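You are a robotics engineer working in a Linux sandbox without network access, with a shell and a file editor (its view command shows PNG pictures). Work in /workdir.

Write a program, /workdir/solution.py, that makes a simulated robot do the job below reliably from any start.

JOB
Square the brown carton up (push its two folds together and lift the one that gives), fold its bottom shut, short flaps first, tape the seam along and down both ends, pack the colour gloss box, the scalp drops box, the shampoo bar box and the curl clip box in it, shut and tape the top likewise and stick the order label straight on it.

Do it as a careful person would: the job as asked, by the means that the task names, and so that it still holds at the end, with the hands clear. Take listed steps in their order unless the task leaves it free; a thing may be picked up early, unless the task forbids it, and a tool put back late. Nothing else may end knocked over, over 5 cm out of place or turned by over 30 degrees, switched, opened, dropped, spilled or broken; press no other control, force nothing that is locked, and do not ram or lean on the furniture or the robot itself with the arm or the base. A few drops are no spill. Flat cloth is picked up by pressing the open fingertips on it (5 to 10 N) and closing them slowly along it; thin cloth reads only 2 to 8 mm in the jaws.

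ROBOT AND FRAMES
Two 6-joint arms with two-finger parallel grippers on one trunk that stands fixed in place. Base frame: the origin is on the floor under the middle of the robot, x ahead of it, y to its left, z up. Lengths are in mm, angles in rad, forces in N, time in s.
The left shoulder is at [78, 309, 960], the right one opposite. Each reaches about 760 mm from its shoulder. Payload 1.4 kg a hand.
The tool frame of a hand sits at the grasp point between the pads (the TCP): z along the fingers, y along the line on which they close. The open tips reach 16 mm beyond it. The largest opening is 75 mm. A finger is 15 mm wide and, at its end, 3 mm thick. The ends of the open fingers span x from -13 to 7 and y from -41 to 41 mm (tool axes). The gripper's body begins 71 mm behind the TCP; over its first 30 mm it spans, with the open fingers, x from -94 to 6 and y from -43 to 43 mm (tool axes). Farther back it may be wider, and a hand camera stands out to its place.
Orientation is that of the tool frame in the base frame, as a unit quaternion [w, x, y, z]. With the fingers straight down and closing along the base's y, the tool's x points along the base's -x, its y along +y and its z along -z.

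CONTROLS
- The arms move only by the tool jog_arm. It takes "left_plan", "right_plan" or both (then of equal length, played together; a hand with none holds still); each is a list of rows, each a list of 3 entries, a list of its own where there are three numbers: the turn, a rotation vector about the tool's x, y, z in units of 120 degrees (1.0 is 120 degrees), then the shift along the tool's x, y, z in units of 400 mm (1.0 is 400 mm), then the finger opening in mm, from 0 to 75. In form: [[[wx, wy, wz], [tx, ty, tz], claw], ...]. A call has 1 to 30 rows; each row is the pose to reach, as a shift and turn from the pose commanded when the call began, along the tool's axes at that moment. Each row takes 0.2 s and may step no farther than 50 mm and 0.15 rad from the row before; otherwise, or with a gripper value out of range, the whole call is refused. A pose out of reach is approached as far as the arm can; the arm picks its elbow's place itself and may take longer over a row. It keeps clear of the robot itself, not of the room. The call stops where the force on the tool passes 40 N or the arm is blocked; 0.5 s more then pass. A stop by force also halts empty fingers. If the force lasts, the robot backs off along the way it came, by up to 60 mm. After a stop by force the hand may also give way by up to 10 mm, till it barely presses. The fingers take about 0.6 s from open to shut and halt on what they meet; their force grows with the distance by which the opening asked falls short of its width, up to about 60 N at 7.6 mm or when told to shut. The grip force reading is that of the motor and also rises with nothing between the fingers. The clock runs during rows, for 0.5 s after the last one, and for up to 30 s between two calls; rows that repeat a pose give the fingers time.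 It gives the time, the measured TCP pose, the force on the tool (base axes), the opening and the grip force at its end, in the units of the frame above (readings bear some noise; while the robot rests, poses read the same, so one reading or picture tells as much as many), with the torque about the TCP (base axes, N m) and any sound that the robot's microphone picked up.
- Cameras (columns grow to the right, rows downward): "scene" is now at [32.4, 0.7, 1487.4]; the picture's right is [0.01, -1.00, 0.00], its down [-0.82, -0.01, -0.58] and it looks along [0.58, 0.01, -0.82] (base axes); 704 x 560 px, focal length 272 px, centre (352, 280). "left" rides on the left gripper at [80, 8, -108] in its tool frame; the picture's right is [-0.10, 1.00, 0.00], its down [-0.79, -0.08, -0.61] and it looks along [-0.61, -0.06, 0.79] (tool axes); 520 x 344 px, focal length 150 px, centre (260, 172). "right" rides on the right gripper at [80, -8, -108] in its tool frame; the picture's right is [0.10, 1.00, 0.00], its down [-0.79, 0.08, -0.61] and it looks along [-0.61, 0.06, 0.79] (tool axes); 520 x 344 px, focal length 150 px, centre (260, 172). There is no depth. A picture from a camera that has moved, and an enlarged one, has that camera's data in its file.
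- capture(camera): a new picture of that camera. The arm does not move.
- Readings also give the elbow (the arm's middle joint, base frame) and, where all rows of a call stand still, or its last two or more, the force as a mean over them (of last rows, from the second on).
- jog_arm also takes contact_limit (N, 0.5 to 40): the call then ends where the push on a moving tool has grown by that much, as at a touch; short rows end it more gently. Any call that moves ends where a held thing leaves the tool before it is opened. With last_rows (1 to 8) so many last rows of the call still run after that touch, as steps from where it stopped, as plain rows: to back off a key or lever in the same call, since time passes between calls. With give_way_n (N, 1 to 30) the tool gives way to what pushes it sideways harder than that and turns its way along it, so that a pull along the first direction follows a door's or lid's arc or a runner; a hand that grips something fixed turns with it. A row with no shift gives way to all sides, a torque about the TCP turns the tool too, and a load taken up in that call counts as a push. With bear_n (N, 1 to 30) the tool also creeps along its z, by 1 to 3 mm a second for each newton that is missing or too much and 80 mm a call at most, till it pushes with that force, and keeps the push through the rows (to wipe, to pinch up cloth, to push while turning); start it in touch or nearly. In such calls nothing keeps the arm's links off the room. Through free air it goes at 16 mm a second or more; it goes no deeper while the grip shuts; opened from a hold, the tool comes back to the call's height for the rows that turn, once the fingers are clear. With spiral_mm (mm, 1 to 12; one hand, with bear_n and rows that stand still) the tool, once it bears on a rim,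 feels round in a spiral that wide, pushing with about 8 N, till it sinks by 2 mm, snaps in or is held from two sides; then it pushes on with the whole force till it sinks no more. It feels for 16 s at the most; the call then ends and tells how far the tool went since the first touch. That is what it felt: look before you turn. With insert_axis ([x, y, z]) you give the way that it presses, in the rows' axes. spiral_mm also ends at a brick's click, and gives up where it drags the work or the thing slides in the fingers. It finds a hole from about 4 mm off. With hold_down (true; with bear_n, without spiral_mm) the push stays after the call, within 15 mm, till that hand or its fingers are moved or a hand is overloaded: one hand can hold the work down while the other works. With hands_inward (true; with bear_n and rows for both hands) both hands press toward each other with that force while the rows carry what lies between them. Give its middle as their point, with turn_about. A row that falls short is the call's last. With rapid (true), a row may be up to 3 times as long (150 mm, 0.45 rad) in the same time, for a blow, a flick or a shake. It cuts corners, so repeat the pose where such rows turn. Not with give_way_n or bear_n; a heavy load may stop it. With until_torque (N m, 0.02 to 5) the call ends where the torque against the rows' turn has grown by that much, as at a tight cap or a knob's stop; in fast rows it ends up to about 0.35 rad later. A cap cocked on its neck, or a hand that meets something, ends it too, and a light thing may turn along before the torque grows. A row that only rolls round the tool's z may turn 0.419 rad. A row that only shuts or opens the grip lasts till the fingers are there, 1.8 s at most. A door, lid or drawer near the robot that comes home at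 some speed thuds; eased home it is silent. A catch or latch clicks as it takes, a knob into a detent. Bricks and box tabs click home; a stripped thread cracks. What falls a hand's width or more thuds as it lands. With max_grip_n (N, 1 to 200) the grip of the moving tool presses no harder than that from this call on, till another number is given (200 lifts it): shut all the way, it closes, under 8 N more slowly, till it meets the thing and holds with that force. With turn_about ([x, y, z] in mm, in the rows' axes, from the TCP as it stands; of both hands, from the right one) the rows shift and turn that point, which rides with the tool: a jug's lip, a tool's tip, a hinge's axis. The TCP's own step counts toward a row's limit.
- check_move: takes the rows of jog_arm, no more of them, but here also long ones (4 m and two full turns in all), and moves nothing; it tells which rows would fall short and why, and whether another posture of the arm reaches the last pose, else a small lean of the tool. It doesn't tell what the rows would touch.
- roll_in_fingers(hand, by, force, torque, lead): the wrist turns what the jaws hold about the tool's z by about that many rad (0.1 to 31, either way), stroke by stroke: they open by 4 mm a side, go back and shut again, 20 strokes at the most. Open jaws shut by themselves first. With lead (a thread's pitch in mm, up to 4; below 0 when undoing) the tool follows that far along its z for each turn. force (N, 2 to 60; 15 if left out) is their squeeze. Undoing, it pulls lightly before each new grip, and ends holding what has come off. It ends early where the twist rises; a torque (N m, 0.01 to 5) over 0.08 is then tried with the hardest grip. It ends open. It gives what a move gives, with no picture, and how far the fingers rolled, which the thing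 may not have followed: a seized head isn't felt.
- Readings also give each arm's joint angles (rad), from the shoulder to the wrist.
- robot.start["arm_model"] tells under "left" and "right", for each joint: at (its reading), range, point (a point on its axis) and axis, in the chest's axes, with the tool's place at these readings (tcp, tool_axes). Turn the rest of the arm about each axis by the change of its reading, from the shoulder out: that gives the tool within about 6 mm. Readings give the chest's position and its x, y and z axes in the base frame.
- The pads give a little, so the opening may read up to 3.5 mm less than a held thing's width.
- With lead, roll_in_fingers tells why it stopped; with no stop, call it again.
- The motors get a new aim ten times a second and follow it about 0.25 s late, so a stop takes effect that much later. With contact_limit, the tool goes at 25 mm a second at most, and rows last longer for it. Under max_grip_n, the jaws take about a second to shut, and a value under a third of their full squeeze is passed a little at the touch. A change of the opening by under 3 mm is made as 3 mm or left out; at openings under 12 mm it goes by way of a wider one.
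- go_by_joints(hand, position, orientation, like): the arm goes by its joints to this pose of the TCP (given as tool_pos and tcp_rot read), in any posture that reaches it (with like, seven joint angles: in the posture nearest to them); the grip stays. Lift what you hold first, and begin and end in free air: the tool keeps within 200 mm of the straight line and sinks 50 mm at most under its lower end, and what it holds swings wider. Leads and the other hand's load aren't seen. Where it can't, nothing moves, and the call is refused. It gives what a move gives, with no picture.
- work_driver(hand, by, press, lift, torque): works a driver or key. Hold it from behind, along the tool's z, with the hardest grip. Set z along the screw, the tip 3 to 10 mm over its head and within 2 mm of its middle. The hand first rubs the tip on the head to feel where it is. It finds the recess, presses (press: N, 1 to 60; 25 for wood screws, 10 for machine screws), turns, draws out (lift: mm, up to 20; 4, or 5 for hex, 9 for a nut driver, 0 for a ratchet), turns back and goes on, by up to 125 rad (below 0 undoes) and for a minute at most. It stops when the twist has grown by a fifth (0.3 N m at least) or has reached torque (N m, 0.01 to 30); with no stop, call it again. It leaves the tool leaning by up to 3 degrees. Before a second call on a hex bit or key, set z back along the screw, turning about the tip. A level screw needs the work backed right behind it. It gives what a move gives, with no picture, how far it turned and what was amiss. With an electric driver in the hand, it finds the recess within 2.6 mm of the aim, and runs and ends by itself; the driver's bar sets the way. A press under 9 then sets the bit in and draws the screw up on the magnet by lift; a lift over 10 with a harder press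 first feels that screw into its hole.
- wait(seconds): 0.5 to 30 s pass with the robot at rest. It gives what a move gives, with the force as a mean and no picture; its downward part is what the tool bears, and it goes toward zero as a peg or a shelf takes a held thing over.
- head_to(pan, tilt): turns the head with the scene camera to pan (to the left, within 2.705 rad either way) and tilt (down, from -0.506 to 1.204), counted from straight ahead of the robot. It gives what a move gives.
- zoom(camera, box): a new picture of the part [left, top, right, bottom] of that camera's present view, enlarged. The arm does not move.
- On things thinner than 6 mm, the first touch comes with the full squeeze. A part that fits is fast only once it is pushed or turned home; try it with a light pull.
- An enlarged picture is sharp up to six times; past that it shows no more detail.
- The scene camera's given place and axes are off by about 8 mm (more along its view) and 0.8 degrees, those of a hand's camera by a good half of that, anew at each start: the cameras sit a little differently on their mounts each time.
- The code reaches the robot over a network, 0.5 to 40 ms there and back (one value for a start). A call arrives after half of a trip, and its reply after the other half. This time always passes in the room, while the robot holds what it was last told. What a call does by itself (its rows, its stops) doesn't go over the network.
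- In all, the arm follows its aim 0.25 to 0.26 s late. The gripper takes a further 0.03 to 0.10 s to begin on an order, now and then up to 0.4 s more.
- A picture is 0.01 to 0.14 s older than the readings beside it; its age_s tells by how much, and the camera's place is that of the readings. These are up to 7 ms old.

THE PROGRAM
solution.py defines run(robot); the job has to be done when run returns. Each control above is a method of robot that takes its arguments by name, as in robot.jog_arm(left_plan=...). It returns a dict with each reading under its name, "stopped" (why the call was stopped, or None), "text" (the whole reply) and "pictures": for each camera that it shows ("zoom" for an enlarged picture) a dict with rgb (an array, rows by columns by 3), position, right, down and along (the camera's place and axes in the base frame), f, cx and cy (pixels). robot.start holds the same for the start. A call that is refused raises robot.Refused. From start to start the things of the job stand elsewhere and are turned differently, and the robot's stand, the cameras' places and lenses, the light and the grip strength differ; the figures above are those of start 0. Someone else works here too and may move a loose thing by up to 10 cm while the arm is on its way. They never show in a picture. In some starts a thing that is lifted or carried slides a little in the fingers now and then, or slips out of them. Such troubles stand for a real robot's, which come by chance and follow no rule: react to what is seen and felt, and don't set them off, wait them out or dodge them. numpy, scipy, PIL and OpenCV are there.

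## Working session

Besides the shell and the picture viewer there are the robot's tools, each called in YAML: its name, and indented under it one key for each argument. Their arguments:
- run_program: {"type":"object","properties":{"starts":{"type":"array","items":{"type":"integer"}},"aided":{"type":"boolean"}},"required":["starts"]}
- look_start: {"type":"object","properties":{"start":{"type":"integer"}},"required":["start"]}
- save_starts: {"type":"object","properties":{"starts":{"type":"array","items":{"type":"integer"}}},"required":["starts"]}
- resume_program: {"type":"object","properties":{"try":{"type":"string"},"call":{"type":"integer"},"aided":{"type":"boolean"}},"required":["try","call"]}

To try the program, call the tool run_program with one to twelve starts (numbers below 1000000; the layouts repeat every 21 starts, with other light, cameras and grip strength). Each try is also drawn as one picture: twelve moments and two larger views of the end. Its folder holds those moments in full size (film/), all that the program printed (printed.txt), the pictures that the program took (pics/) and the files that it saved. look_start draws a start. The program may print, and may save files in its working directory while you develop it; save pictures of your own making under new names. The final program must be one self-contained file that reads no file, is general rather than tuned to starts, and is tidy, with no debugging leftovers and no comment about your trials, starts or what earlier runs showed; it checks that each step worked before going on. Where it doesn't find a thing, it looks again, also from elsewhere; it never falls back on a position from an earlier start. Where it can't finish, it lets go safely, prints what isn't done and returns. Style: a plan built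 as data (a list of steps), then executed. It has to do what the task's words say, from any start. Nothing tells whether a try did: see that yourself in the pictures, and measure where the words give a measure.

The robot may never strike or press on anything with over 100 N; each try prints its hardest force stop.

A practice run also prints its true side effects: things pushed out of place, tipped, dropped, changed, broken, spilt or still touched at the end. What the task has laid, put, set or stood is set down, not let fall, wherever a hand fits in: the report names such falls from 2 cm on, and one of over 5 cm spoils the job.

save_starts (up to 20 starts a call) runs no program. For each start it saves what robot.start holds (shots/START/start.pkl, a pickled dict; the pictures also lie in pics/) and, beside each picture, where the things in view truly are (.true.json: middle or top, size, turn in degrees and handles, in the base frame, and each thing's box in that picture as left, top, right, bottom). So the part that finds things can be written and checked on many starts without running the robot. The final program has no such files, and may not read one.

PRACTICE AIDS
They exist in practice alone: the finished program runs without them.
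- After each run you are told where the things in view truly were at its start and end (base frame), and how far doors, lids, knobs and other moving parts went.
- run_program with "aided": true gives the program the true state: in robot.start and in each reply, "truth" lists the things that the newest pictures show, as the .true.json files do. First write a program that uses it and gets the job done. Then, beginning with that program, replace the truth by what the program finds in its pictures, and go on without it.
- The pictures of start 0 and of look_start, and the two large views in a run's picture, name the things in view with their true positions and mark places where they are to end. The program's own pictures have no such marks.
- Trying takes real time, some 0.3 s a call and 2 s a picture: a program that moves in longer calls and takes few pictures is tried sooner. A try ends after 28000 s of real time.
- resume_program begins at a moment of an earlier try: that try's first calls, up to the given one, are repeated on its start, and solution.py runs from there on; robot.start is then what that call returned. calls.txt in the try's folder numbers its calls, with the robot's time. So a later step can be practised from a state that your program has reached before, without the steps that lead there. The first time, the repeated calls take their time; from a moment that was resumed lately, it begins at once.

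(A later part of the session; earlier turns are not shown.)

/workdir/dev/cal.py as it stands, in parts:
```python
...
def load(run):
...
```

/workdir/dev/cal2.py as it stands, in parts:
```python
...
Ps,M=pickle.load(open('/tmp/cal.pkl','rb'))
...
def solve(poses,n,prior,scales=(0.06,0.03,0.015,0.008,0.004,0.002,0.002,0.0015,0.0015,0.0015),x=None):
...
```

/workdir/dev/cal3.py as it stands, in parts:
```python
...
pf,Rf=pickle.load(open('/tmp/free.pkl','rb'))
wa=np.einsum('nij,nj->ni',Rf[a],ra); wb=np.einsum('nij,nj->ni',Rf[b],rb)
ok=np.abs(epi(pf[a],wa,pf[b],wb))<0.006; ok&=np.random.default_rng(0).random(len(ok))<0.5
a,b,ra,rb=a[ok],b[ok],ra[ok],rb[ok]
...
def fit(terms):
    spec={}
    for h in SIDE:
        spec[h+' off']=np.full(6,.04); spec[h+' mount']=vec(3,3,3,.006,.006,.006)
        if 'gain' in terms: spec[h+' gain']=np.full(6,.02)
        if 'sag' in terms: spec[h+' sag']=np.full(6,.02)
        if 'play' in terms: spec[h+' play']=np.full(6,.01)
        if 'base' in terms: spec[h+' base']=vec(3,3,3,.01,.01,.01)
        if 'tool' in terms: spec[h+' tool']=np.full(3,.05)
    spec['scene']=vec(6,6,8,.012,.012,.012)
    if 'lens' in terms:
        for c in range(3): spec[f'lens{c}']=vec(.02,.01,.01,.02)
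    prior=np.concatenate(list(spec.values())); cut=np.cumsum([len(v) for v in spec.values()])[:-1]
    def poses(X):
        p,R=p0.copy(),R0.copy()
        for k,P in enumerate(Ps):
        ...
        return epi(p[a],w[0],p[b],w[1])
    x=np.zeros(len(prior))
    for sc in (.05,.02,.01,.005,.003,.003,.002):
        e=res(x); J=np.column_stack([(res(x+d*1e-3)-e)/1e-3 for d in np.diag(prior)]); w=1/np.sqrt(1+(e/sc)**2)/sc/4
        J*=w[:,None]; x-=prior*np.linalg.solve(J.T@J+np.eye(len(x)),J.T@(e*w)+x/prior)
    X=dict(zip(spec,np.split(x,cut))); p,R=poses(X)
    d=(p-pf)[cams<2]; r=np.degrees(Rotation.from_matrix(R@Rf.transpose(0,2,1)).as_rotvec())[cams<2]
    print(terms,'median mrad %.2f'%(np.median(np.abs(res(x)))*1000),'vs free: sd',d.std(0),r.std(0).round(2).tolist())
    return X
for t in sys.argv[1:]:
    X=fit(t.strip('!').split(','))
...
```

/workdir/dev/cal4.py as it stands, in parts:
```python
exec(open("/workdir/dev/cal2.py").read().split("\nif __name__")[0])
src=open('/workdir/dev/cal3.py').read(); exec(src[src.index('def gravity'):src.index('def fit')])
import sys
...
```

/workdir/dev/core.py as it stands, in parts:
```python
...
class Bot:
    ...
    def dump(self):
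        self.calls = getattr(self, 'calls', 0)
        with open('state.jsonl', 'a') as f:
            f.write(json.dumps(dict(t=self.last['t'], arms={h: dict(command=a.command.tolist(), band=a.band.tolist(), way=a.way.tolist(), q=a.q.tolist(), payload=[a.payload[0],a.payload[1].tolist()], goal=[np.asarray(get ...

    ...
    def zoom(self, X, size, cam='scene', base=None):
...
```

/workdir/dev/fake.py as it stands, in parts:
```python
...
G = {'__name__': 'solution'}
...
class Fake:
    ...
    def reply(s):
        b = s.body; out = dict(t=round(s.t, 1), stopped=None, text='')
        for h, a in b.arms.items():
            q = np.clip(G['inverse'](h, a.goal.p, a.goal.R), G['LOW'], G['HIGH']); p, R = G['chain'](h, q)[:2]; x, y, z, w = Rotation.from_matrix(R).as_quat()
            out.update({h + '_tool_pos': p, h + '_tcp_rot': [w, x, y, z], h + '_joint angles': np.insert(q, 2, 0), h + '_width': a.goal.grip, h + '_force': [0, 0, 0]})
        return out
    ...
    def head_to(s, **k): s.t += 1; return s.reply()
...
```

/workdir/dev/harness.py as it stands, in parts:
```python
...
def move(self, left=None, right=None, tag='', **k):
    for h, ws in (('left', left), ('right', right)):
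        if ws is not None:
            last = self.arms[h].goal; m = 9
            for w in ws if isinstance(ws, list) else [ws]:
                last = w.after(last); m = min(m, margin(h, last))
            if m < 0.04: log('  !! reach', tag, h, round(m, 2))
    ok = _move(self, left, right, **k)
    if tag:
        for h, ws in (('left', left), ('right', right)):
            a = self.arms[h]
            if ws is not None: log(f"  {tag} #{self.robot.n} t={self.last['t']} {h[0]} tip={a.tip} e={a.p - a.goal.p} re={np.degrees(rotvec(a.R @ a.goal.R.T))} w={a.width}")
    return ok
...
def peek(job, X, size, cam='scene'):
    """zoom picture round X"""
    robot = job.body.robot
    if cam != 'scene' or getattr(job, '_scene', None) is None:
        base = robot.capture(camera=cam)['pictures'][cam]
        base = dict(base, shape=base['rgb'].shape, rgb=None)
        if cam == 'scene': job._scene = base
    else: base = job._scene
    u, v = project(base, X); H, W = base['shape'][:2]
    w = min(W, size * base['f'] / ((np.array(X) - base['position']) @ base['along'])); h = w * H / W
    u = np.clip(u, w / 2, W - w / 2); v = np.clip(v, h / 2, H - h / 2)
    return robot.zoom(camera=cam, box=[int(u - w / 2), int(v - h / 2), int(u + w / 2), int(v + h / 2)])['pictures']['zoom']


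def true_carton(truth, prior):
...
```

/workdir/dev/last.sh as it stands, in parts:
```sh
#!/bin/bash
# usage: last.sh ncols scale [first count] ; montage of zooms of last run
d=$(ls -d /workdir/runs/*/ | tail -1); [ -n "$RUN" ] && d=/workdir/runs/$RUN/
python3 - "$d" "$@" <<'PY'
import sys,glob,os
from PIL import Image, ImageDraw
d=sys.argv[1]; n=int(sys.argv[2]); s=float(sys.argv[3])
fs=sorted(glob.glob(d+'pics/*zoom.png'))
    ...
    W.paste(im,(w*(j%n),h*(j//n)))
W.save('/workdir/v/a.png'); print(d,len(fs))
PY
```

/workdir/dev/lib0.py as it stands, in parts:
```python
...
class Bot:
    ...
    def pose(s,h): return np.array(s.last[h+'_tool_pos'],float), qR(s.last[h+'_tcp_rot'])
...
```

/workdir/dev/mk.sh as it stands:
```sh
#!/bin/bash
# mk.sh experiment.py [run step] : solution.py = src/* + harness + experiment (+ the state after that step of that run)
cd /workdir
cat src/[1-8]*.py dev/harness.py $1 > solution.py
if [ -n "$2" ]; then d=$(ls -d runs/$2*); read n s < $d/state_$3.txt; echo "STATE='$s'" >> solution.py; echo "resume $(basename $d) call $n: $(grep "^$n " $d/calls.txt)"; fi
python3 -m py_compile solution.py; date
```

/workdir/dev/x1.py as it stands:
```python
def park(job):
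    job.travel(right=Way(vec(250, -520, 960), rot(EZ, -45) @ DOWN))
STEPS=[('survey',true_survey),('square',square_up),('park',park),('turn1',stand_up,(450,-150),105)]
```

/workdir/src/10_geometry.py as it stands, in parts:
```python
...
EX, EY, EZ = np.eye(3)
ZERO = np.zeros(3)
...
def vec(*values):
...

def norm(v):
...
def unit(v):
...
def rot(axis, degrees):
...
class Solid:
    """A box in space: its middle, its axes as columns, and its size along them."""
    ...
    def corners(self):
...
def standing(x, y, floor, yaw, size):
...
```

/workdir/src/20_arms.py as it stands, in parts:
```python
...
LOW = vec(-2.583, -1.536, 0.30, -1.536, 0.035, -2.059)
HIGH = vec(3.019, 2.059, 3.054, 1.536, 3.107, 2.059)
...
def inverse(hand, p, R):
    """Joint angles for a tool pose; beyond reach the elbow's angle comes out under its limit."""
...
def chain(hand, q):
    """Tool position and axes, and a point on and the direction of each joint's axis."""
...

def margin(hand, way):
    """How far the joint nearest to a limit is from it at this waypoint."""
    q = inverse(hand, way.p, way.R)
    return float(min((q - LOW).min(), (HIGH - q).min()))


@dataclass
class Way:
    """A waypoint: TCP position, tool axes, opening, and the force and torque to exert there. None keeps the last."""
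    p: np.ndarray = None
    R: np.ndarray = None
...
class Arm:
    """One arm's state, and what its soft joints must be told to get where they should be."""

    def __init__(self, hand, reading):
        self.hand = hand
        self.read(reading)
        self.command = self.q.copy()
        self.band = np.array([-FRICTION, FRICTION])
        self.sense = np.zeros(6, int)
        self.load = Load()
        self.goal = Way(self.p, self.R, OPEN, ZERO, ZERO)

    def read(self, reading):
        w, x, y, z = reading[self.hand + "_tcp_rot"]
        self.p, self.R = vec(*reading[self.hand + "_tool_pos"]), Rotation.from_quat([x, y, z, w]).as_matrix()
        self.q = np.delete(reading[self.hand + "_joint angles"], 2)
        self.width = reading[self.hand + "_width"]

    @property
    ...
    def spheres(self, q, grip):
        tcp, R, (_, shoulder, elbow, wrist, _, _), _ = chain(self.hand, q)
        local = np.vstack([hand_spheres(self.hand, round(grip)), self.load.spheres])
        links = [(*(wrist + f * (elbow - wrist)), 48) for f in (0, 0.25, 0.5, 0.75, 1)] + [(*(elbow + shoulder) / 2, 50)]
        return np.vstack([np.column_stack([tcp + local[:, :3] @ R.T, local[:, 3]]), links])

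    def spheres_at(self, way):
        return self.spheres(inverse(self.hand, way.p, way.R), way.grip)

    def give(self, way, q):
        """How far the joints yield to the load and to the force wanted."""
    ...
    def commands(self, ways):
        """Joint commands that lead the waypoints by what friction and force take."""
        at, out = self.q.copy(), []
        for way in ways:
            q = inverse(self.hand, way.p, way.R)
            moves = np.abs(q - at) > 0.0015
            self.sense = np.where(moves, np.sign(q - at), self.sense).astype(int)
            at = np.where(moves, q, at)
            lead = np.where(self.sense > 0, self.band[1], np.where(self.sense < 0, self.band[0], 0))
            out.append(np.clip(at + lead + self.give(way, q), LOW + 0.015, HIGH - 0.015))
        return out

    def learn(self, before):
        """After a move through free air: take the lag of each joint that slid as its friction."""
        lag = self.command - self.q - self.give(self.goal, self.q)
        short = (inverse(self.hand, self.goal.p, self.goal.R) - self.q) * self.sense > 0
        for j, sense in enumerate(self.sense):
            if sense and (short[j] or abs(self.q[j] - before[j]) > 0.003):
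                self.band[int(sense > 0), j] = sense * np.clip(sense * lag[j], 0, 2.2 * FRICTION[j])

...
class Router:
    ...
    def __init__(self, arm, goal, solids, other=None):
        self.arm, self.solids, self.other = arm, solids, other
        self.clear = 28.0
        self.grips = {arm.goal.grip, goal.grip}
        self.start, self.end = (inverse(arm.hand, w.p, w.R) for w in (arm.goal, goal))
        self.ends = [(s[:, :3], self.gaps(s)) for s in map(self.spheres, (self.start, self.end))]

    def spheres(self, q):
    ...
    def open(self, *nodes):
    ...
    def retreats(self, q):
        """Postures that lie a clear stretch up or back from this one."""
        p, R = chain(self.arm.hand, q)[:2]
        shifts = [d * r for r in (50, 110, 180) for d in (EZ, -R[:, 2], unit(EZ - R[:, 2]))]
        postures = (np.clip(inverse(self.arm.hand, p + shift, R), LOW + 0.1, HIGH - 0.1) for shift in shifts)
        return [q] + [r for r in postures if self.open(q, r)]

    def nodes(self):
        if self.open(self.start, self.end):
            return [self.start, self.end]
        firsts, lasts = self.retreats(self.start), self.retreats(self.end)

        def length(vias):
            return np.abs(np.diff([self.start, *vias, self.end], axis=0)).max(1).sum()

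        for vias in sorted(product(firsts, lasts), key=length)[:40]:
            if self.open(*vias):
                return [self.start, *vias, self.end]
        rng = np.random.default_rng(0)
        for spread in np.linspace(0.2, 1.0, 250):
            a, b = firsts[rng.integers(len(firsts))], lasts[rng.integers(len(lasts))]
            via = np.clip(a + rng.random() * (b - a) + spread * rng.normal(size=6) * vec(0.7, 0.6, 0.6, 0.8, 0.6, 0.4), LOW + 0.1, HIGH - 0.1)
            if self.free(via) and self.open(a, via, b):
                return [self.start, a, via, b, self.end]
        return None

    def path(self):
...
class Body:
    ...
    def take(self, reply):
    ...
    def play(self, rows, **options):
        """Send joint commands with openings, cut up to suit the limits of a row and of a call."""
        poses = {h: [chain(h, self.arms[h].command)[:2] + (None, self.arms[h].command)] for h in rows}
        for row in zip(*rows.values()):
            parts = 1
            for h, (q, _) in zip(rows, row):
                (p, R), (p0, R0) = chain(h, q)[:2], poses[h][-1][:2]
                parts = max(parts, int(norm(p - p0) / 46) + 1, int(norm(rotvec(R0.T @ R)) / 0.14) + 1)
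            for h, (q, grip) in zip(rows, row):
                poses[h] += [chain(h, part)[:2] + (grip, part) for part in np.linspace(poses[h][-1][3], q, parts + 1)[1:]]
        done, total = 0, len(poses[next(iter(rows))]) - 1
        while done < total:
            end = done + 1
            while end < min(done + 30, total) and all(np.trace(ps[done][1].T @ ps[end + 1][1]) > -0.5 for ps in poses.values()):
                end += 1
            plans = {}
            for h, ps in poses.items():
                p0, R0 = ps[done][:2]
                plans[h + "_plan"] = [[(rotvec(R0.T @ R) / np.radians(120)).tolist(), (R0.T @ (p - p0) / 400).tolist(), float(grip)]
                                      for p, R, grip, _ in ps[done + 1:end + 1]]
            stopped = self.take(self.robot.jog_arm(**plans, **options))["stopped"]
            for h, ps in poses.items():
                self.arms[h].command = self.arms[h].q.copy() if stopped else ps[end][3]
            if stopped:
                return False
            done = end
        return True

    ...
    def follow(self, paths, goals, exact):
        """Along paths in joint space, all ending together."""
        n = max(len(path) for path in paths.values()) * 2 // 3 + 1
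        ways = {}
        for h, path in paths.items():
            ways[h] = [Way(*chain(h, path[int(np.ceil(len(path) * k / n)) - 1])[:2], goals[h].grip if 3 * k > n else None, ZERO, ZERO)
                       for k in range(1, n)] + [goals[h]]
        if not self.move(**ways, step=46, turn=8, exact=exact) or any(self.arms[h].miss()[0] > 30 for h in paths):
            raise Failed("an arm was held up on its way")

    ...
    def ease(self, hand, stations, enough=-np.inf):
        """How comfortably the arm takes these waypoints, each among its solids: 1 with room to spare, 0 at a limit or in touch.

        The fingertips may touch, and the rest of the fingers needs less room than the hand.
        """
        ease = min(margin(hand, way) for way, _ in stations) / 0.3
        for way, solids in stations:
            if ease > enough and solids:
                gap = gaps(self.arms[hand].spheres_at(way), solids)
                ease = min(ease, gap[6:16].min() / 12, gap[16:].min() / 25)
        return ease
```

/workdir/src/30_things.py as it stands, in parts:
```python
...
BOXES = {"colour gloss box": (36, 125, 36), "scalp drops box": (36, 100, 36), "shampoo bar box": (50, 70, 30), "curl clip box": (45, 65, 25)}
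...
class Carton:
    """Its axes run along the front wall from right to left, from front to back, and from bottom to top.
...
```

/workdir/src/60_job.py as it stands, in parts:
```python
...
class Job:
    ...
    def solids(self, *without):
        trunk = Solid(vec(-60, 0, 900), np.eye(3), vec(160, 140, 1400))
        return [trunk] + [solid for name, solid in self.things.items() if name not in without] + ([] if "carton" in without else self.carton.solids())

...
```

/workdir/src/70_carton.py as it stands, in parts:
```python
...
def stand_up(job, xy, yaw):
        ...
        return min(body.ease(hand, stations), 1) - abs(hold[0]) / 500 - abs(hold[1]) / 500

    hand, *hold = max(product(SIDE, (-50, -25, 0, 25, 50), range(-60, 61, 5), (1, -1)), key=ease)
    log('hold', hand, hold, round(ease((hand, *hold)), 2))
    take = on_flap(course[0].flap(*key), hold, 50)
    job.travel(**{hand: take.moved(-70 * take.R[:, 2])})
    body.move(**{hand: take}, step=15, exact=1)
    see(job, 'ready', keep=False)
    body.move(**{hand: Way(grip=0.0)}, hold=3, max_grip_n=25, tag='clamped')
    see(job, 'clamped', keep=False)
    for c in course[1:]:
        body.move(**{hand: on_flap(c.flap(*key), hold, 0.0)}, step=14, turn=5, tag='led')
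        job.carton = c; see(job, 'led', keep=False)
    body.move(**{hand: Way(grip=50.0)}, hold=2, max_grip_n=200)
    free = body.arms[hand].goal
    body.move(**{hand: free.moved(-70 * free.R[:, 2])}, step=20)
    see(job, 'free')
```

```bash
cd /workdir; cat > /tmp/p.py <<'E'
s=open('/workdir/dev/cal3.py').read().split("for t in sys.argv")[0]
s=s.replace("spec[h+' base']=vec(3,3,3,.01,.01,.01)","spec[h+' base']=vec(10,10,10,1e-5,1e-5,1e-5)").replace("np.full(6,.04)","vec(.01,.01,.01,.05,.05,.05)").replace("    return X\n","    return X,p,R\n")
exec(s)
X,p,R=fit(['base'])
for k,v in X.items(): print('  ',k,(np.r_[v[:3],np.degrees(v[3:])] if k.endswith(('mount','scene','base')) else np.degrees(v)).round(2).tolist())
wa=np.einsum('nij,nj->ni',R[a],ra); wb=np.einsum('nij,nj->ni',R[b],rb)
n=np.cross(wa,wb); t=(np.cross(p[b]-p[a],wb)*n).sum(1)/(n*n).sum(1); Xs=p[a]+t[:,None]*wa
good=(np.linalg.norm(n,axis=1)>0.35)&(np.abs(epi(p[a],wa,p[b],wb))<0.003)&(t>0)
near=good&(Xs[:,0]>200)&(Xs[:,0]<900)&(np.abs(Xs[:,1])<700)&(Xs[:,2]>700)&(Xs[:,2]<1050)
print(good.sum(),near.sum()); h,e=np.histogram(Xs[near,2],np.arange(720,830,2)); print(list(zip(e.tolist(),h.tolist())))
im=np.full((900,1800,3),255,np.uint8)
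for x in Xs[near]:
    cv2.circle(im,(int(500-x[1]),int(950-x[0])),1,(0,0,int(np.clip((x[2]-735)*10,0,255))),-1); cv2.circle(im,(int(1000+(x[0]-200)),int(800-(x[2]-700)*2)),1,(0,0,0),-1)
cv2.imwrite('/workdir/v/a.png',cv2.resize(im,None,fx=.7,fy=.7,interpolation=cv2.INTER_AREA))
pickle.dump((p,R),open('/tmp/par.pkl','wb'))
E
python3 /tmp/p.py
```

```text
['base'] median mrad 2.00 vs free: sd [3.7 2.8 2.6] [0.22, 0.21, 0.23]
   left off [0.69, 0.35, -0.49, -4.44, 1.61, -0.68]
   left mount [0.51, 0.08, 2.8, 0.57, 0.33, 0.03]
   left base [-19.46, 4.01, 2.71, -0.0, 0.0, -0.0]
   right off [0.46, 0.35, -0.09, 2.05, 1.33, -0.91]
   right mount [0.68, 2.98, 1.92, 0.19, 0.09, -0.1]
   right base [8.58, 3.51, 4.1, 0.0, -0.0, 0.0]
   scene [-2.2, -1.19, 13.14, -0.11, -0.09, 0.64]
5394 5375
[(720, 1), (722, 0), (724, 0), (726, 1), (728, 0), (730, 3), (732, 3), (734, 8), (736, 4), (738, 12), (740, 16), (742, 19), (744, 36), (746, 37), (748, 25), (750, 47), (752, 68), (754, 65), (756, 67), (758, 53), (760, 95), (762, 62), (764, 51), (766, 37), (768, 61), (770, 85), (772, 65), (774, 186), (776, 186), (778, 96), (780, 66), (782, 75), (784, 75), (786, 66), (788, 49), (790, 37), (792, 47), (794, 33), (796, 50), (798, 46), (800, 24), (802, 18), (804, 29), (806, 54), (808, 63), (810, 64), (812, 44), (814, 33), (816, 43), (818, 57), (820, 66), (822, 63), (824, 47), (826, 37)]
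```

View /workdir/v/a.png

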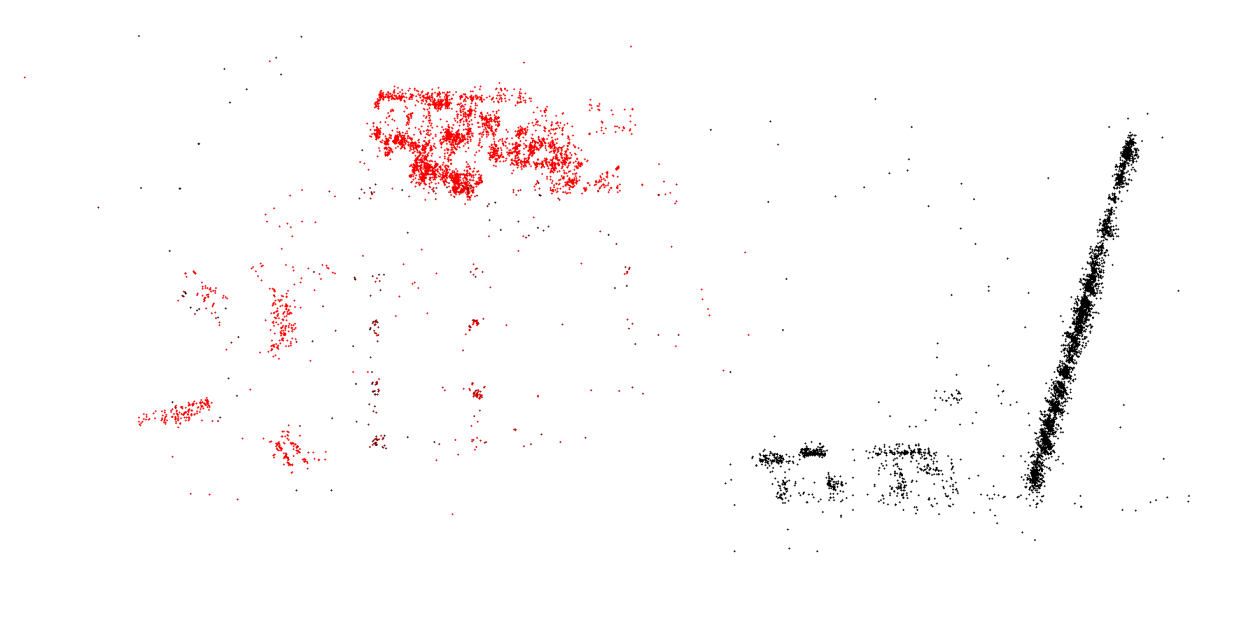

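View /workdir/runs/031_start12/pics/014_zoom.png

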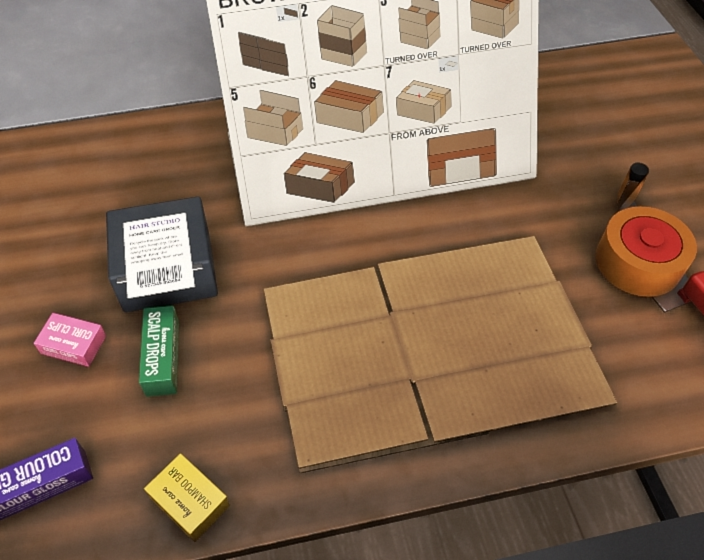

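```bash
cd /workdir && cat > /tmp/p.py <<'E'
exec(open("/workdir/dev/cal2.py").read().split("\nif __name__")[0])
from PIL import ImageDraw
p,R=pickle.load(open('/tmp/par.pkl','rb'))
def draw(k,solids,scale=1,P=None,pose=None):
    P=P or Ps[k]; pk,Rk=pose or (p[k],R[k])
    im=Image.fromarray(P['rgb']); im=im.resize((int(im.width*scale),int(im.height*scale)),Image.LANCZOS); D=ImageDraw.Draw(im)
    for s in solids:
        q=s.corners()
        for i in range(8):
            for j in range(i):
                if bin(i^j).count('1')==1:
                    d=(np.linspace(q[i],q[j],25)-pk)@Rk; d=d[d[:,2]>10]
                    for u in (d[:,:2]/d[:,2:]*P['f']+P['c'])*scale: D.point(tuple(u),fill='cyan')
    return im
N={P['name']:k for k,P in enumerate(Ps)}
plate=[Solid(vec(175-175,0,893-10),np.eye(3),vec(350,900,20))]
S=[P for P in load('031') if P['name']=='007_scene'][0]
ims=[draw(0,plate,1,S,(p[0],R[0])),draw(N['145_right'],plate,1.35),draw(N['103_left'],plate,1.35),draw(N['148_right'],plate,1.35)]
W=Image.new('RGB',(1408,1030))
for k,im in enumerate(ims): W.paste(im,(704*(k%2),560*(k//2)))
W.save('/workdir/v/a.png')
E
python3 /tmp/p.py
```

```text
(no output)
```

View /workdir/v/a.png

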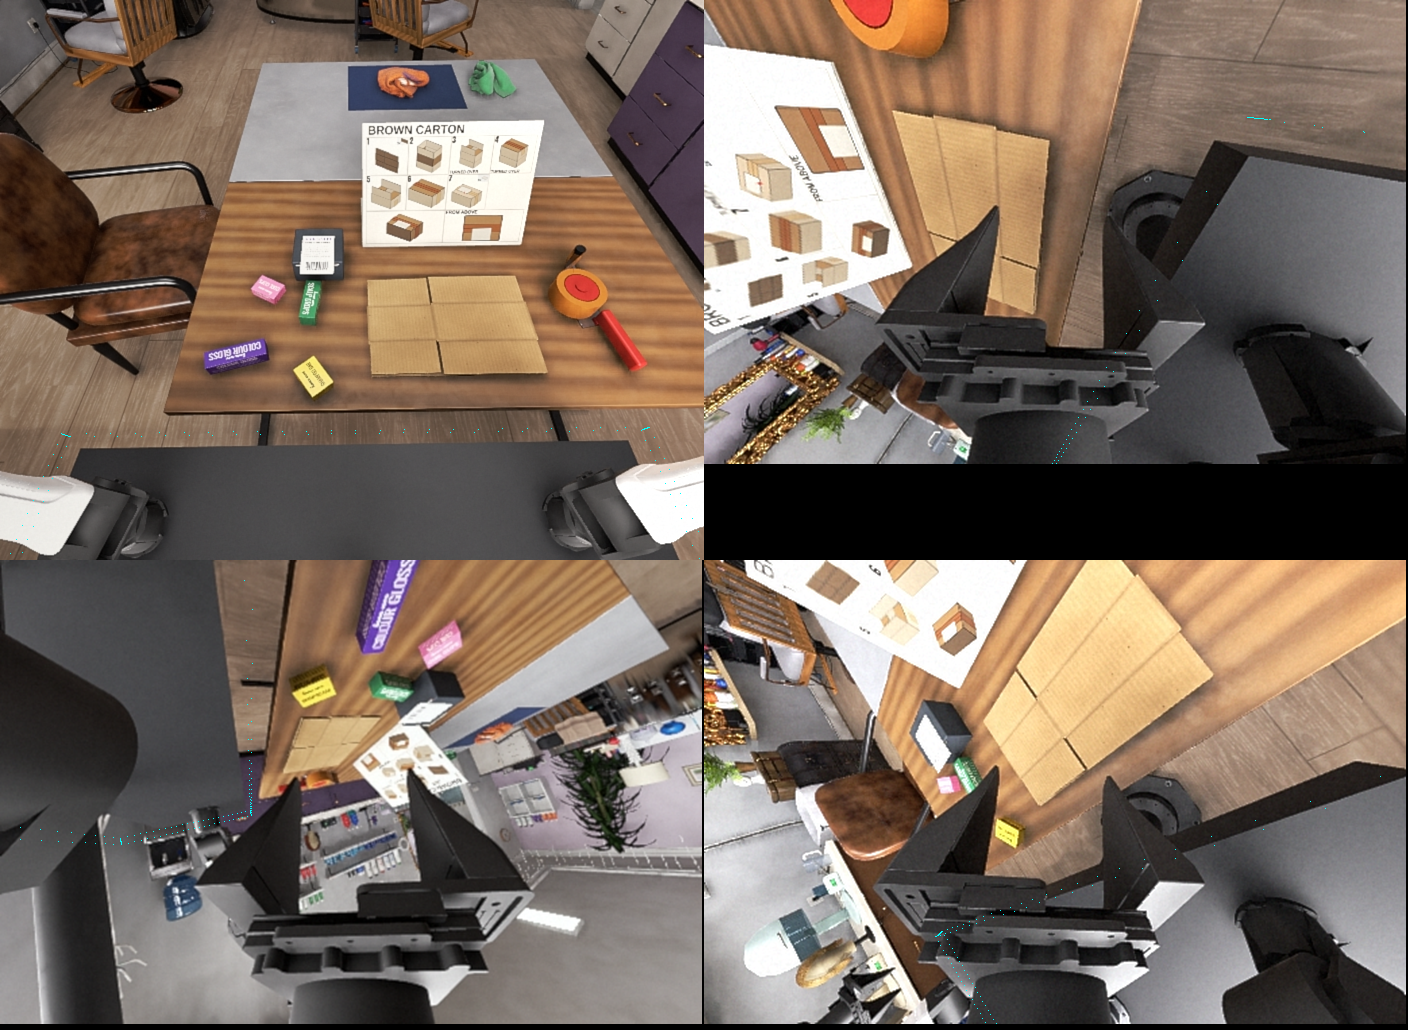

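```bash
cd /workdir && cat >> /tmp/p.py <<'E'
def ray(P,pose,u,v): return pose[0],unit(pose[1]@vec((u-P['c'][0])/P['f'],(v-P['c'][1])/P['f'],1))
def tri(*rs):
    A=sum(np.eye(3)-np.outer(d,d) for _,d in rs); X=np.linalg.solve(A,sum((np.eye(3)-np.outer(d,d))@o for o,d in rs)); return X,[round(norm(np.cross(X-o,d)),1) for o,d in rs]
k=N['145_right']; print(tri(ray(S,(p[0],R[0]),627,441),ray(Ps[k],(p[k],R[k]),401,117)))
T={t['name']:t for P in Ps for t in P['truth']}
c=true_carton(list(T.values()),Carton(vec(440,-220,746),np.column_stack([EY,EZ,EX]),2.0))[0]
sol=c.solids()+[Solid(vec(*T[k]['centre']),rot(EZ,T[k]['yaw']),vec(*T[k]['size'])) for k in list(BOXES)+['order label']]
ims=[draw(N['015_zoom'],sol,1),draw(N['017_zoom'],sol,1),draw(N['096_left'],sol,1.35),draw(N['168_right'],sol,1.35)]
W=Image.new('RGB',(1408,1030))
for k,im in enumerate(ims): W.paste(im,(704*(k%2),560*(k//2)))
W.save('/workdir/v/a.png')
E
sed -i 's/np.linspace(q\[i\],q\[j\],25)/np.linspace(q[i],q[j],120)/' /tmp/p.py; python3 /tmp/p.py
```

```text
(array([ 161.4, -430.7,  859.3]), [1.1, 1.1])
```

View /workdir/v/a.png

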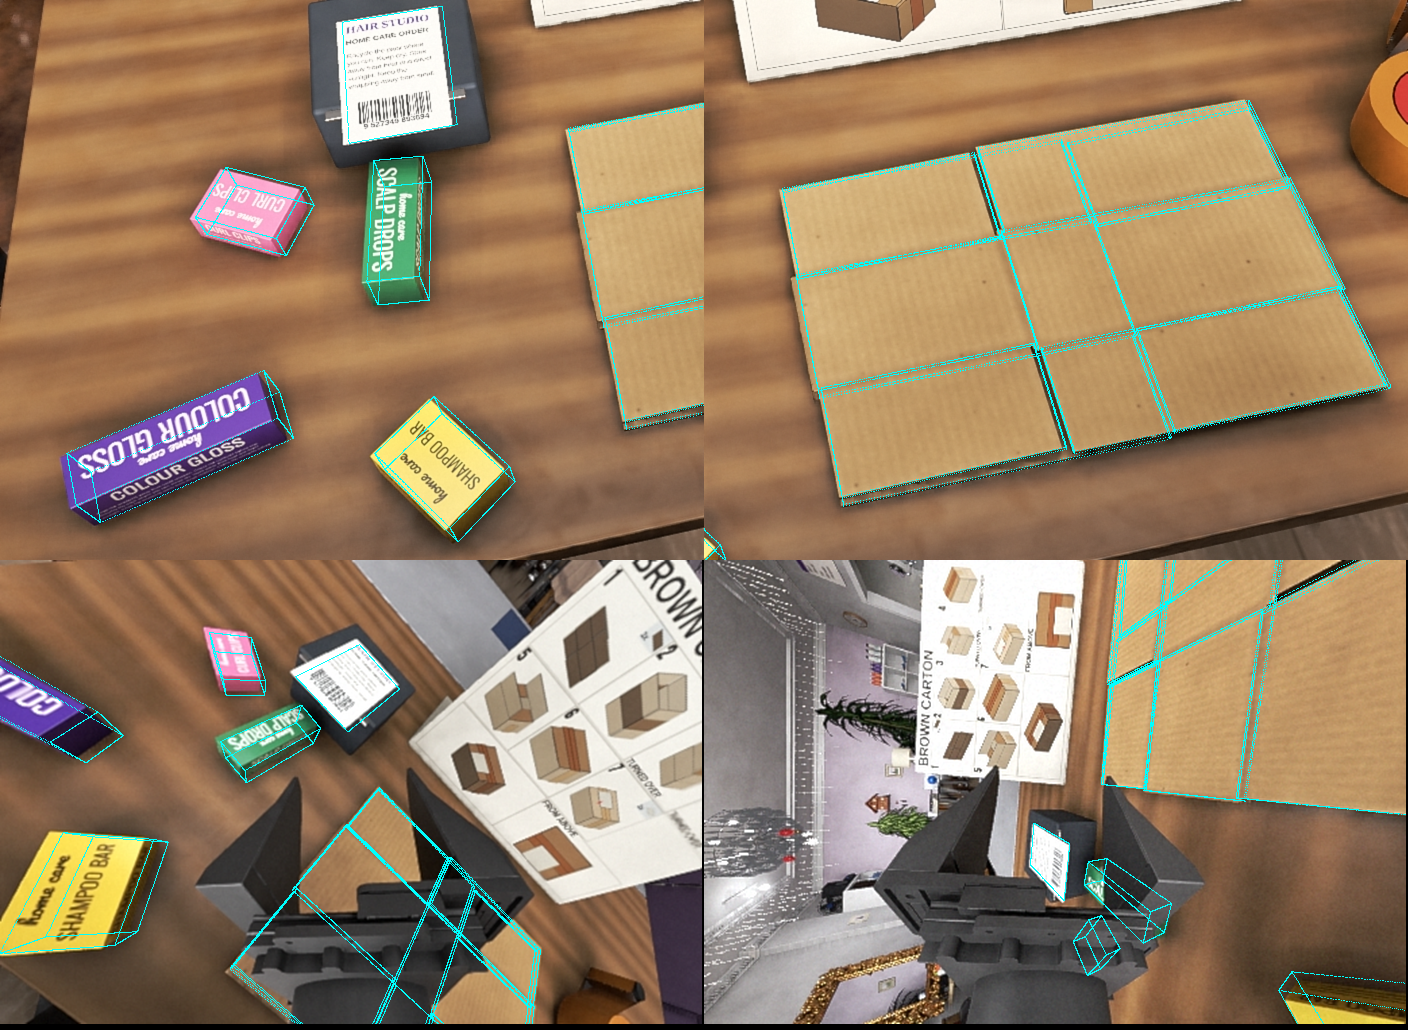

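```bash
cd /workdir && python3 - <<'E'
import re
s=open('src/20_arms.py').read()
s=s.replace('''def margin(hand, way):
    """How far the joint nearest to a limit is from it at this waypoint."""
    q = inverse(hand, way.p, way.R)
    return float(min((q - LOW).min(), (HIGH - q).min()))


''','')
s=s.replace('''    """One arm's state, and what its soft joints must be told to get where they should be."""

    def __init__(self, hand, reading):
        self.hand = hand
        self.read(reading)
''','''    """One arm's true state, and what its soft joints must be told to get where they should be.

    Its true joint angles lie by zero off their readings, and the whole arm by shift off its drawing.
    """

    def __init__(self, hand, reading, zero=np.zeros(6), shift=ZERO):
        self.hand, self.zero, self.shift = hand, zero, shift
        self.read(reading)
''')
s=s.replace('''        w, x, y, z = reading[self.hand + "_tcp_rot"]
        self.p, self.R = vec(*reading[self.hand + "_tool_pos"]), Rotation.from_quat([x, y, z, w]).as_matrix()
        self.q = np.delete(reading[self.hand + "_joint angles"], 2)
        self.width = reading[self.hand + "_width"]
''','''        self.q = np.delete(reading[self.hand + "_joint angles"], 2) + self.zero
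        self.p, self.R = self.pose(self.q)
        self.width = reading[self.hand + "_width"]

    def pose(self, q):
        p, R = chain(self.hand, q)[:2]
        return p + self.shift, R

    def solve(self, way):
        return inverse(self.hand, way.p - self.shift, way.R)

    def within(self, q, room):
        return np.clip(q, LOW + self.zero + room, HIGH + self.zero - room)

    def margin(self, way):
        """How far the joint nearest to a limit is from it at this waypoint."""
        q = self.solve(way) - self.zero
        return float(min((q - LOW).min(), (HIGH - q).min()))
''')
s=s.replace('''        return np.vstack([np.column_stack([tcp + local[:, :3] @ R.T, local[:, 3]]), links])
''','''        return np.vstack([np.column_stack([tcp + local[:, :3] @ R.T, local[:, 3]]), links]) + np.r_[self.shift, 0]
''')
s=s.replace("return self.spheres(inverse(self.hand, way.p, way.R), way.grip)","return self.spheres(self.solve(way), way.grip)")
s=s.replace("            q = inverse(self.hand, way.p, way.R)\n            moves","            q = self.solve(way)\n            moves")
s=s.replace("np.clip(at + lead + self.give(way, q), LOW + 0.015, HIGH - 0.015)","self.within(at + lead + self.give(way, q), 0.015)")
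s=s.replace("(inverse(self.hand, self.goal.p, self.goal.R) - self.q)","(self.solve(self.goal) - self.q)")
s=s.replace("self.start, self.end = (inverse(arm.hand, w.p, w.R) for w in (arm.goal, goal))","self.start, self.end = arm.solve(arm.goal), arm.solve(goal)")
s=s.replace("p, R = chain(self.arm.hand, q)[:2]","p, R = self.arm.pose(q)")
s=s.replace("np.clip(inverse(self.arm.hand, p + shift, R), LOW + 0.1, HIGH - 0.1)","self.arm.within(self.arm.solve(Way(p + shift, R)), 0.1)")
s=s.replace("via = np.clip(a + rng.random() * (b - a) + spread * rng.normal(size=6) * vec(0.7, 0.6, 0.6, 0.8, 0.6, 0.4), LOW + 0.1, HIGH - 0.1)","via = self.arm.within(a + rng.random() * (b - a) + spread * rng.normal(size=6) * vec(0.7, 0.6, 0.6, 0.8, 0.6, 0.4), 0.1)")
s=s.replace('''        poses = {h: [chain(h, self.arms[h].command)[:2] + (None, self.arms[h].command)] for h in rows}
''','''        def told(h, q):
            return chain(h, q - self.arms[h].zero)[:2]

        poses = {h: [told(h, self.arms[h].command) + (None, self.arms[h].command)] for h in rows}
''')
s=s.replace("(p, R), (p0, R0) = chain(h, q)[:2], poses[h][-1][:2]","(p, R), (p0, R0) = told(h, q), poses[h][-1][:2]")
s=s.replace("poses[h] += [chain(h, part)[:2] + (grip, part)","poses[h] += [told(h, part) + (grip, part)")
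s=s.replace("Way(*chain(h, path[int(np.ceil(len(path) * k / n)) - 1])[:2],","Way(*self.arms[h].pose(path[int(np.ceil(len(path) * k / n)) - 1]),")
s=s.replace("min(margin(hand, way) for way, _ in stations)","min(self.arms[hand].margin(way) for way, _ in stations)")
open('src/20_arms.py','w').write(s)
s=open('src/60_job.py').read()
s=s.replace('''        trunk = Solid(vec(-60, 0, 900), np.eye(3), vec(160, 140, 1400))
        return [trunk] + [''','''        return TRUNK + [''')
open('src/60_job.py','w').write(s)
s=open('src/30_things.py').read()
s=s.replace('''

@dataclass
class Carton:''','''TRUNK = [standing(0, 0, 0, 0, (100, 100, 1550)), standing(10, 0, 832, 0, (304, 864, 29))]


@dataclass
class Carton:''')
open('src/30_things.py','w').write(s)
s=open('dev/harness.py').read()
s=s.replace("min(m, margin(h, last))","min(m, self.arms[h].margin(last))")
s=s.replace('''    robot = job.body.robot
    job.body.take(robot.head_to(pan=-0.3, tilt=0.95))''','''    robot = job.body.robot
    for h, zero, shift in (('left', (0.69, 0.35, -0.49, -4.44, 1.61, -0.68), (-18, 1.5, 2.7)), ('right', (0.46, 0.35, -0.09, 2.05, 1.33, -0.91), (10, 1, 4.1))):
        job.body.arms[h].__init__(h, job.body.last, np.radians(zero), vec(*shift))
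    job.body.take(robot.head_to(pan=-0.3, tilt=0.95))''')
open('dev/harness.py','w').write(s)
s=open('dev/fake.py').read()
s=s.replace("q = np.clip(G['inverse'](h, a.goal.p, a.goal.R), G['LOW'], G['HIGH'])","q = np.clip(a.solve(a.goal) - a.zero, G['LOW'], G['HIGH'])")
open('dev/fake.py','w').write(s)
s=open('src/70_carton.py').read()
s=s.replace("body.move(**{hand: Way(grip=0.0)}, hold=3, max_grip_n=25, tag='clamped')","body.move(**{hand: Way(grip=0.0)}, hold=6, max_grip_n=25, tag='clamped')")
open('src/70_carton.py','w').write(s)
E
grep -n "inverse(\|chain(\|margin(" src/*.py | grep -v "^src/20_arms.py:.*def " ; dev/mk.sh dev/x1.py; python3 dev/fake.py | tail -22
```

```text
src/20_arms.py:65:    tcp, _, points, axes = chain(hand, q)
src/20_arms.py:138:        p, R = chain(self.hand, q)[:2]
src/20_arms.py:142:        return inverse(self.hand, way.p - self.shift, way.R)
src/20_arms.py:157:        tcp, R, (_, shoulder, elbow, wrist, _, _), _ = chain(self.hand, q)
src/20_arms.py:289:            return chain(h, q - self.arms[h].zero)[:2]
src/20_arms.py:386:        ease = min(self.arms[hand].margin(way) for way, _ in stations) / 0.3
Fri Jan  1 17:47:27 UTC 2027
{'brown carton': ([440.0, -145.0, 742.0], [220.0, 96.0, 4.0], -90.0), 'colour gloss box': ([359.0, 245.0, 758.0], [36.0, 125.0, 36.0], 14.0), 'scalp drops box': ([491.0, 96.0, 758.0], [36.0, 100.0, 36.0], 84.0), 'shampoo bar box': ([310.0, 81.0, 755.0], [50.0, 70.0, 30.0], -53.0), 'curl clip box': ([533.0, 201.0, 752.0], [45.0, 65.0, 25.0], -28.0), 'order label': ([590.0, 80.0, 815.0], [76.0, 114.0, 0.0], -90.0), 'label feeder': ([616.0, 80.0, 777.0], [120.0, 118.0, 75.0], -90.0)}
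== survey done #3 t=5.5 cpu=0.1
  table #7 t=14.9 l tip=[ 306.  -135.1  740. ] e=[-0. -0.  0.] re=[-0.  0. -0.] w=0.0
  table #7 t=14.9 r tip=[ 440. -425.  740.] e=[ 0. -0. -0.] re=[ 0.  0. -0.] w=0.0
  press #13 t=22.3 l tip=[ 331.  -135.1  743. ] e=[ 0.  0. -0.] re=[ 0. -0.  0.] w=0.0
  touch #14 t=24.6 r tip=[ 440. -397.  740.] e=[-0. -0.  0.] re=[-0. -0.  0.] w=0.0
  lift #15 t=28.9 r tip=[ 440.  -386.7  790.5] e=[ 0. -0.  0.] re=[ 0. -0.  0.] w=0.0
  over #17 t=37.9 r tip=[ 440.  -174.6  815. ] e=[-0.  0. -0.] re=[ 0. -0. -0.] w=0.0
== square done #20 t=49.9 cpu=0.4
== park done #21 t=53.4 cpu=0.0
hold left [-50, 50, 1] 0.6
  no route left [(22, 20), (37, 11)] 1 8 [1.22, 0.74, 1.66, 0.23, 1.85, -0.34] [1.14, 0.5, 2.6, -1.39, 1.82, -1.37]
  clamped #24 t=62.3 l tip=[ 355.1 -127.9  901.8] e=[0. 0. 0.] re=[0. 0. 0.] w=0.0
  led #25 t=64.0 l tip=[ 356.9 -135.1  967.5] e=[ 0. -0.  0.] re=[-0. -0.  0.] w=0.0
  led #26 t=65.9 l tip=[ 366.6 -139.7 1012.8] e=[0. 0. 0.] re=[ 0. -0. -0.] w=0.0
  led #27 t=67.6 l tip=[ 376.9 -141.1 1027.6] e=[0. 0. 0.] re=[-0. -0.  0.] w=0.0
  led #28 t=69.1 l tip=[ 429.4 -127.  1006.4] e=[ 0. -0.  0.] re=[-0. -0.  0.] w=0.0
  led #29 t=70.4 l tip=[ 477.9 -114.1  981.9] e=[-0. -0. -0.] re=[ 0. -0.  0.] w=0.0
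  led #30 t=71.3 l tip=[ 497.9 -108.7  966.4] e=[0. 0. 0.] re=[ 0. -0.  0.] w=0.0
  led #31 t=72.2 l tip=[ 516.3 -103.8  947.7] e=[ 0. -0.  0.] re=[ 0. -0.  0.] w=0.0
== turn1 done #33 t=74.6 cpu=1.5
```

run_program:
  starts: [12]
  aided: true

```text
start 12: the program ran to its end; ended at 68 s after 35 calls; force stops 0; side effects: none; picture: runs/032_start12/film.png
truly, at the start (base frame, mm): brown carton middle [440.0, -145.0, 742.0], turned -90.0 degrees; colour gloss box middle [359.0, 245.0, 758.0], turned 14.0 degrees; brown carton inside top [398.0, -145.0, 818.0], turned -90.0 degrees; scalp drops box middle [491.0, 96.0, 758.0], turned 84.0 degrees; shampoo bar box middle [310.0, 81.0, 755.0], turned -53.0 degrees; curl clip box middle [533.0, 201.0, 752.0], turned -28.0 degrees; order label middle [590.0, 80.0, 815.0], turned -90.0 degrees; brown carton left bottom flap middle [358.0, -110.0, 748.0], turned to 0.0 degrees (shut 90.0, open 0.0); brown carton front bottom flap middle [354.0, -145.0, 742.0], turned to 0.0 degrees (shut 90.0, open 0.0); brown carton left wall middle [440.0, -110.0, 748.0], turned to 2.0 degrees (shut 90.0, open 0.0); brown carton back bottom flap middle [354.0, -295.0, 751.0], turned to 0.0 degrees (shut 90.0, open 0.0); brown carton left top flap middle [522.0, -110.0, 748.0], turned to 0.0 degrees (shut 90.0, open 0.0); brown carton front top flap middle [526.0, -145.0, 742.0], turned to 0.0 degrees (shut 90.0, open 0.0); brown carton back wall middle [440.0, -295.0, 751.0], turned to 178.0 degrees (shut 90.0, open 0.0); brown carton back top flap middle [526.0, -295.0, 751.0], turned to 0.0 degrees (shut 90.0, open 0.0); label feeder middle [616.0, 80.0, 777.0], turned -90.0 degrees
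truly, at the end (base frame, mm): brown carton middle [462.0, -78.0, 742.0], turned -97.0 degrees; colour gloss box middle [359.0, 245.0, 758.0], turned 14.0 degrees; brown carton inside top [420.0, -72.0, 818.0], turned -97.0 degrees; scalp drops box middle [491.0, 96.0, 758.0], turned 84.0 degrees; shampoo bar box middle [310.0, 81.0, 755.0], turned -53.0 degrees; curl clip box middle [533.0, 201.0, 752.0], turned -28.0 degrees; order label middle [590.0, 80.0, 815.0], turned -90.0 degrees; brown carton back bottom flap middle [360.0, -203.0, 806.0], turned to 1.3 degrees (shut 90.0, open 0.0); brown carton front bottom flap middle [377.0, -67.0, 742.0], turned to 1.1 degrees (shut 90.0, open 0.0); brown carton right bottom flap middle [358.0, -246.0, 772.0], turned to -1.2 degrees (shut 90.0, open 0.0); brown carton left bottom flap middle [386.0, -25.0, 776.0], turned to -0.0 degrees (shut 90.0, open 0.0); brown carton back wall middle [445.0, -213.0, 807.0], turned to 156.0 degrees (shut 90.0, open 0.0); brown carton right wall middle [440.0, -256.0, 772.0], turned to 24.0 degrees (shut 90.0, open 0.0); brown carton left wall middle [467.0, -36.0, 776.0], turned to 24.0 degrees (shut 90.0, open 0.0); brown carton back top flap middle [531.0, -224.0, 807.0], turned to 0.0 degrees (shut 90.0, open 0.0); brown carton front top flap middle [548.0, -88.0, 742.0], turned to 0.1 degrees (shut 90.0, open 0.0)
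truly, parts that move: brown carton left bottom flap turns from 90 (shut) to 0 (open) degrees: 0 at the start, -0.1 to 0 on the way, -0 at the end; brown carton front bottom flap turns from 90 (shut) to 0 (open) degrees: 0 at the start, -0.1 to 1.1 on the way, 1.1 at the end; brown carton left wall turns from 90 (shut) to 0 (open) degrees: 2 at the start, 2 to 65.1 on the way, 24 at the end; brown carton back bottom flap turns from 90 (shut) to 0 (open) degrees: 0 at the start, 0 to 1.4 on the way, 1.3 at the end; brown carton left top flap turns from 90 (shut) to 0 (open) degrees: 0 at the start, 0 to 6.9 on the way, 1.3 at the end; brown carton front top flap turns from 90 (shut) to 0 (open) degrees: 0 at the start, -1.2 to 0.1 on the way, 0.1 at the end; brown carton back wall turns from 90 (shut) to 0 (open) degrees: 178 at the start, 114.9 to 178 on the way, 156 at the end; brown carton back top flap turns from 90 (shut) to 0 (open) degrees: 0 at the start, 0 to 0 on the way, 0 at the end
failed in turn1
```

```bash
cd /workdir && d=$(ls -d runs/*/ | tail -1); tail -n +2 $d/out.txt; dev/last.sh 5 0.45 2
```

```text
== survey done #3 t=5.8 cpu=0.1
  table #8 t=17.0 l tip=[ 305.3 -132.7  743.6] e=[-0.6  2.3  3.7] re=[0.6 0.1 0.1] w=0.0
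  table #8 t=17.0 r tip=[ 446.  -425.6  743.2] e=[ 5.8 -0.5  3.3] re=[-0.5 -1.3  0.4] w=0.0
  press #23 t=35.2 l tip=[ 329.7 -132.   744.8] e=[-1.1  2.9 -1.7] re=[ 0.7  0.7 -0.3] w=0.0
  touch #24 t=37.6 r tip=[ 447.6 -404.9  745.4] e=[ 7.1 -7.7  5.5] re=[-1.  -1.9 -0.3] w=0.0
  lift #25 t=41.9 r tip=[ 446.4 -398.2  784.2] e=[  6.  -11.   -5.9] re=[-2.5 -1.9 -0.1] w=0.0
  SEE lifted #27 c=[ 444.5 -217.   766.1] psi=86.7 up=[-1.3  0.1] ang=16.2 bb=0 bt=0 fb=0 lb=0 lt=0 rb=-0 err=0.5
  over #29 t=51.2 r tip=[ 446.  -194.6  805.1] e=[  5.6 -19.1  -9.3] re=[-3.9 -0.5 -1.8] w=0.0
  SEE over #30 c=[455.7 -96.3 828.7] psi=82.9 up=[0.7 7.1] ang=65.1 bb=1 bt=0 fb=-0 ft=-1 lb=-0 rb=-1 rt=-0 err=1.2
  SEE rest #34 c=[ 453.6 -145.5  774.4] psi=83.0 up=[-0.1  0. ] ang=24.0 bb=1 bt=0 fb=1 ft=0 lb=-0 rb=-1 err=0.8
== square done #34 t=64.0 cpu=0.8
== park done #35 t=67.7 cpu=0.0
hold right [25, 25, -1] 0.21
  no route right [(0, 149), (32, -72)] 10 1 [-0.87, 0.22, 1.68, 1.25, 1.57, -0.09] [1.15, 0.79, 2.21, 0.8, 2.9, 0.58]
  no route right [(0, 149), (32, -72)] 10 1 [-0.87, 0.22, 1.68, 1.25, 1.57, -0.09] [1.15, 0.79, 2.21, 0.8, 2.9, 0.58]
Traceback (most recent call last):
  File "solution.py", line 832, in run
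    step(job, *args)
    ~~~~^^^^^^^^^^^^
  File "solution.py", line 678, in stand_up
    job.travel(**{hand: take.moved(-70 * take.R[:, 2])})
    ~~~~~~~~~~^^^^^^^^^^^^^^^^^^^^^^^^^^^^^^^^^^^^^^^^^^
  File "solution.py", line 585, in travel
    self.body.travel(self.solids(*without), exact, **goals)
    ~~~~~~~~~~~~~~~~^^^^^^^^^^^^^^^^^^^^^^^^^^^^^^^^^^^^^^^
  File "solution.py", line 484, in travel
    raise Failed("no free way for the arm")
<run_path>.Failed: no free way for the arm

/workdir/runs/032_start12/ 1
```

View /workdir/v/a.png

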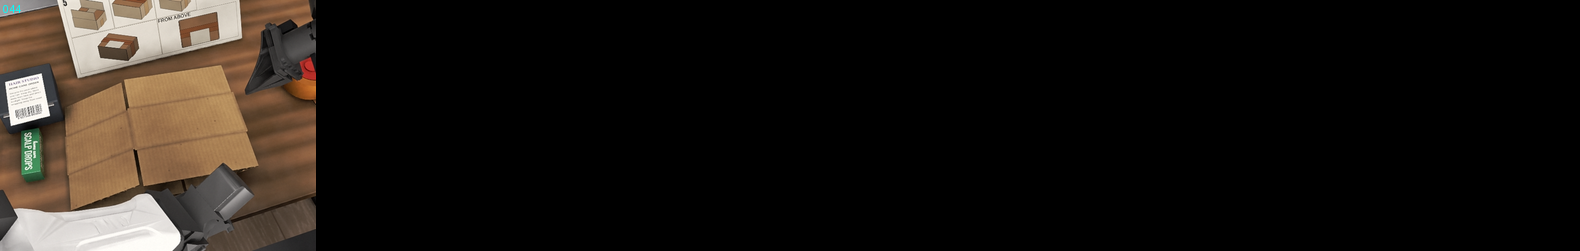

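```bash
cd /workdir && cat > /tmp/t.py <<'E'
def run(robot):
    robot.zoom(camera='left', box=[225,135,295,181])
    robot.zoom(camera='left', box=[160,90,360,222])
E
cp /tmp/t.py solution.py
```

```text
(no output)
```

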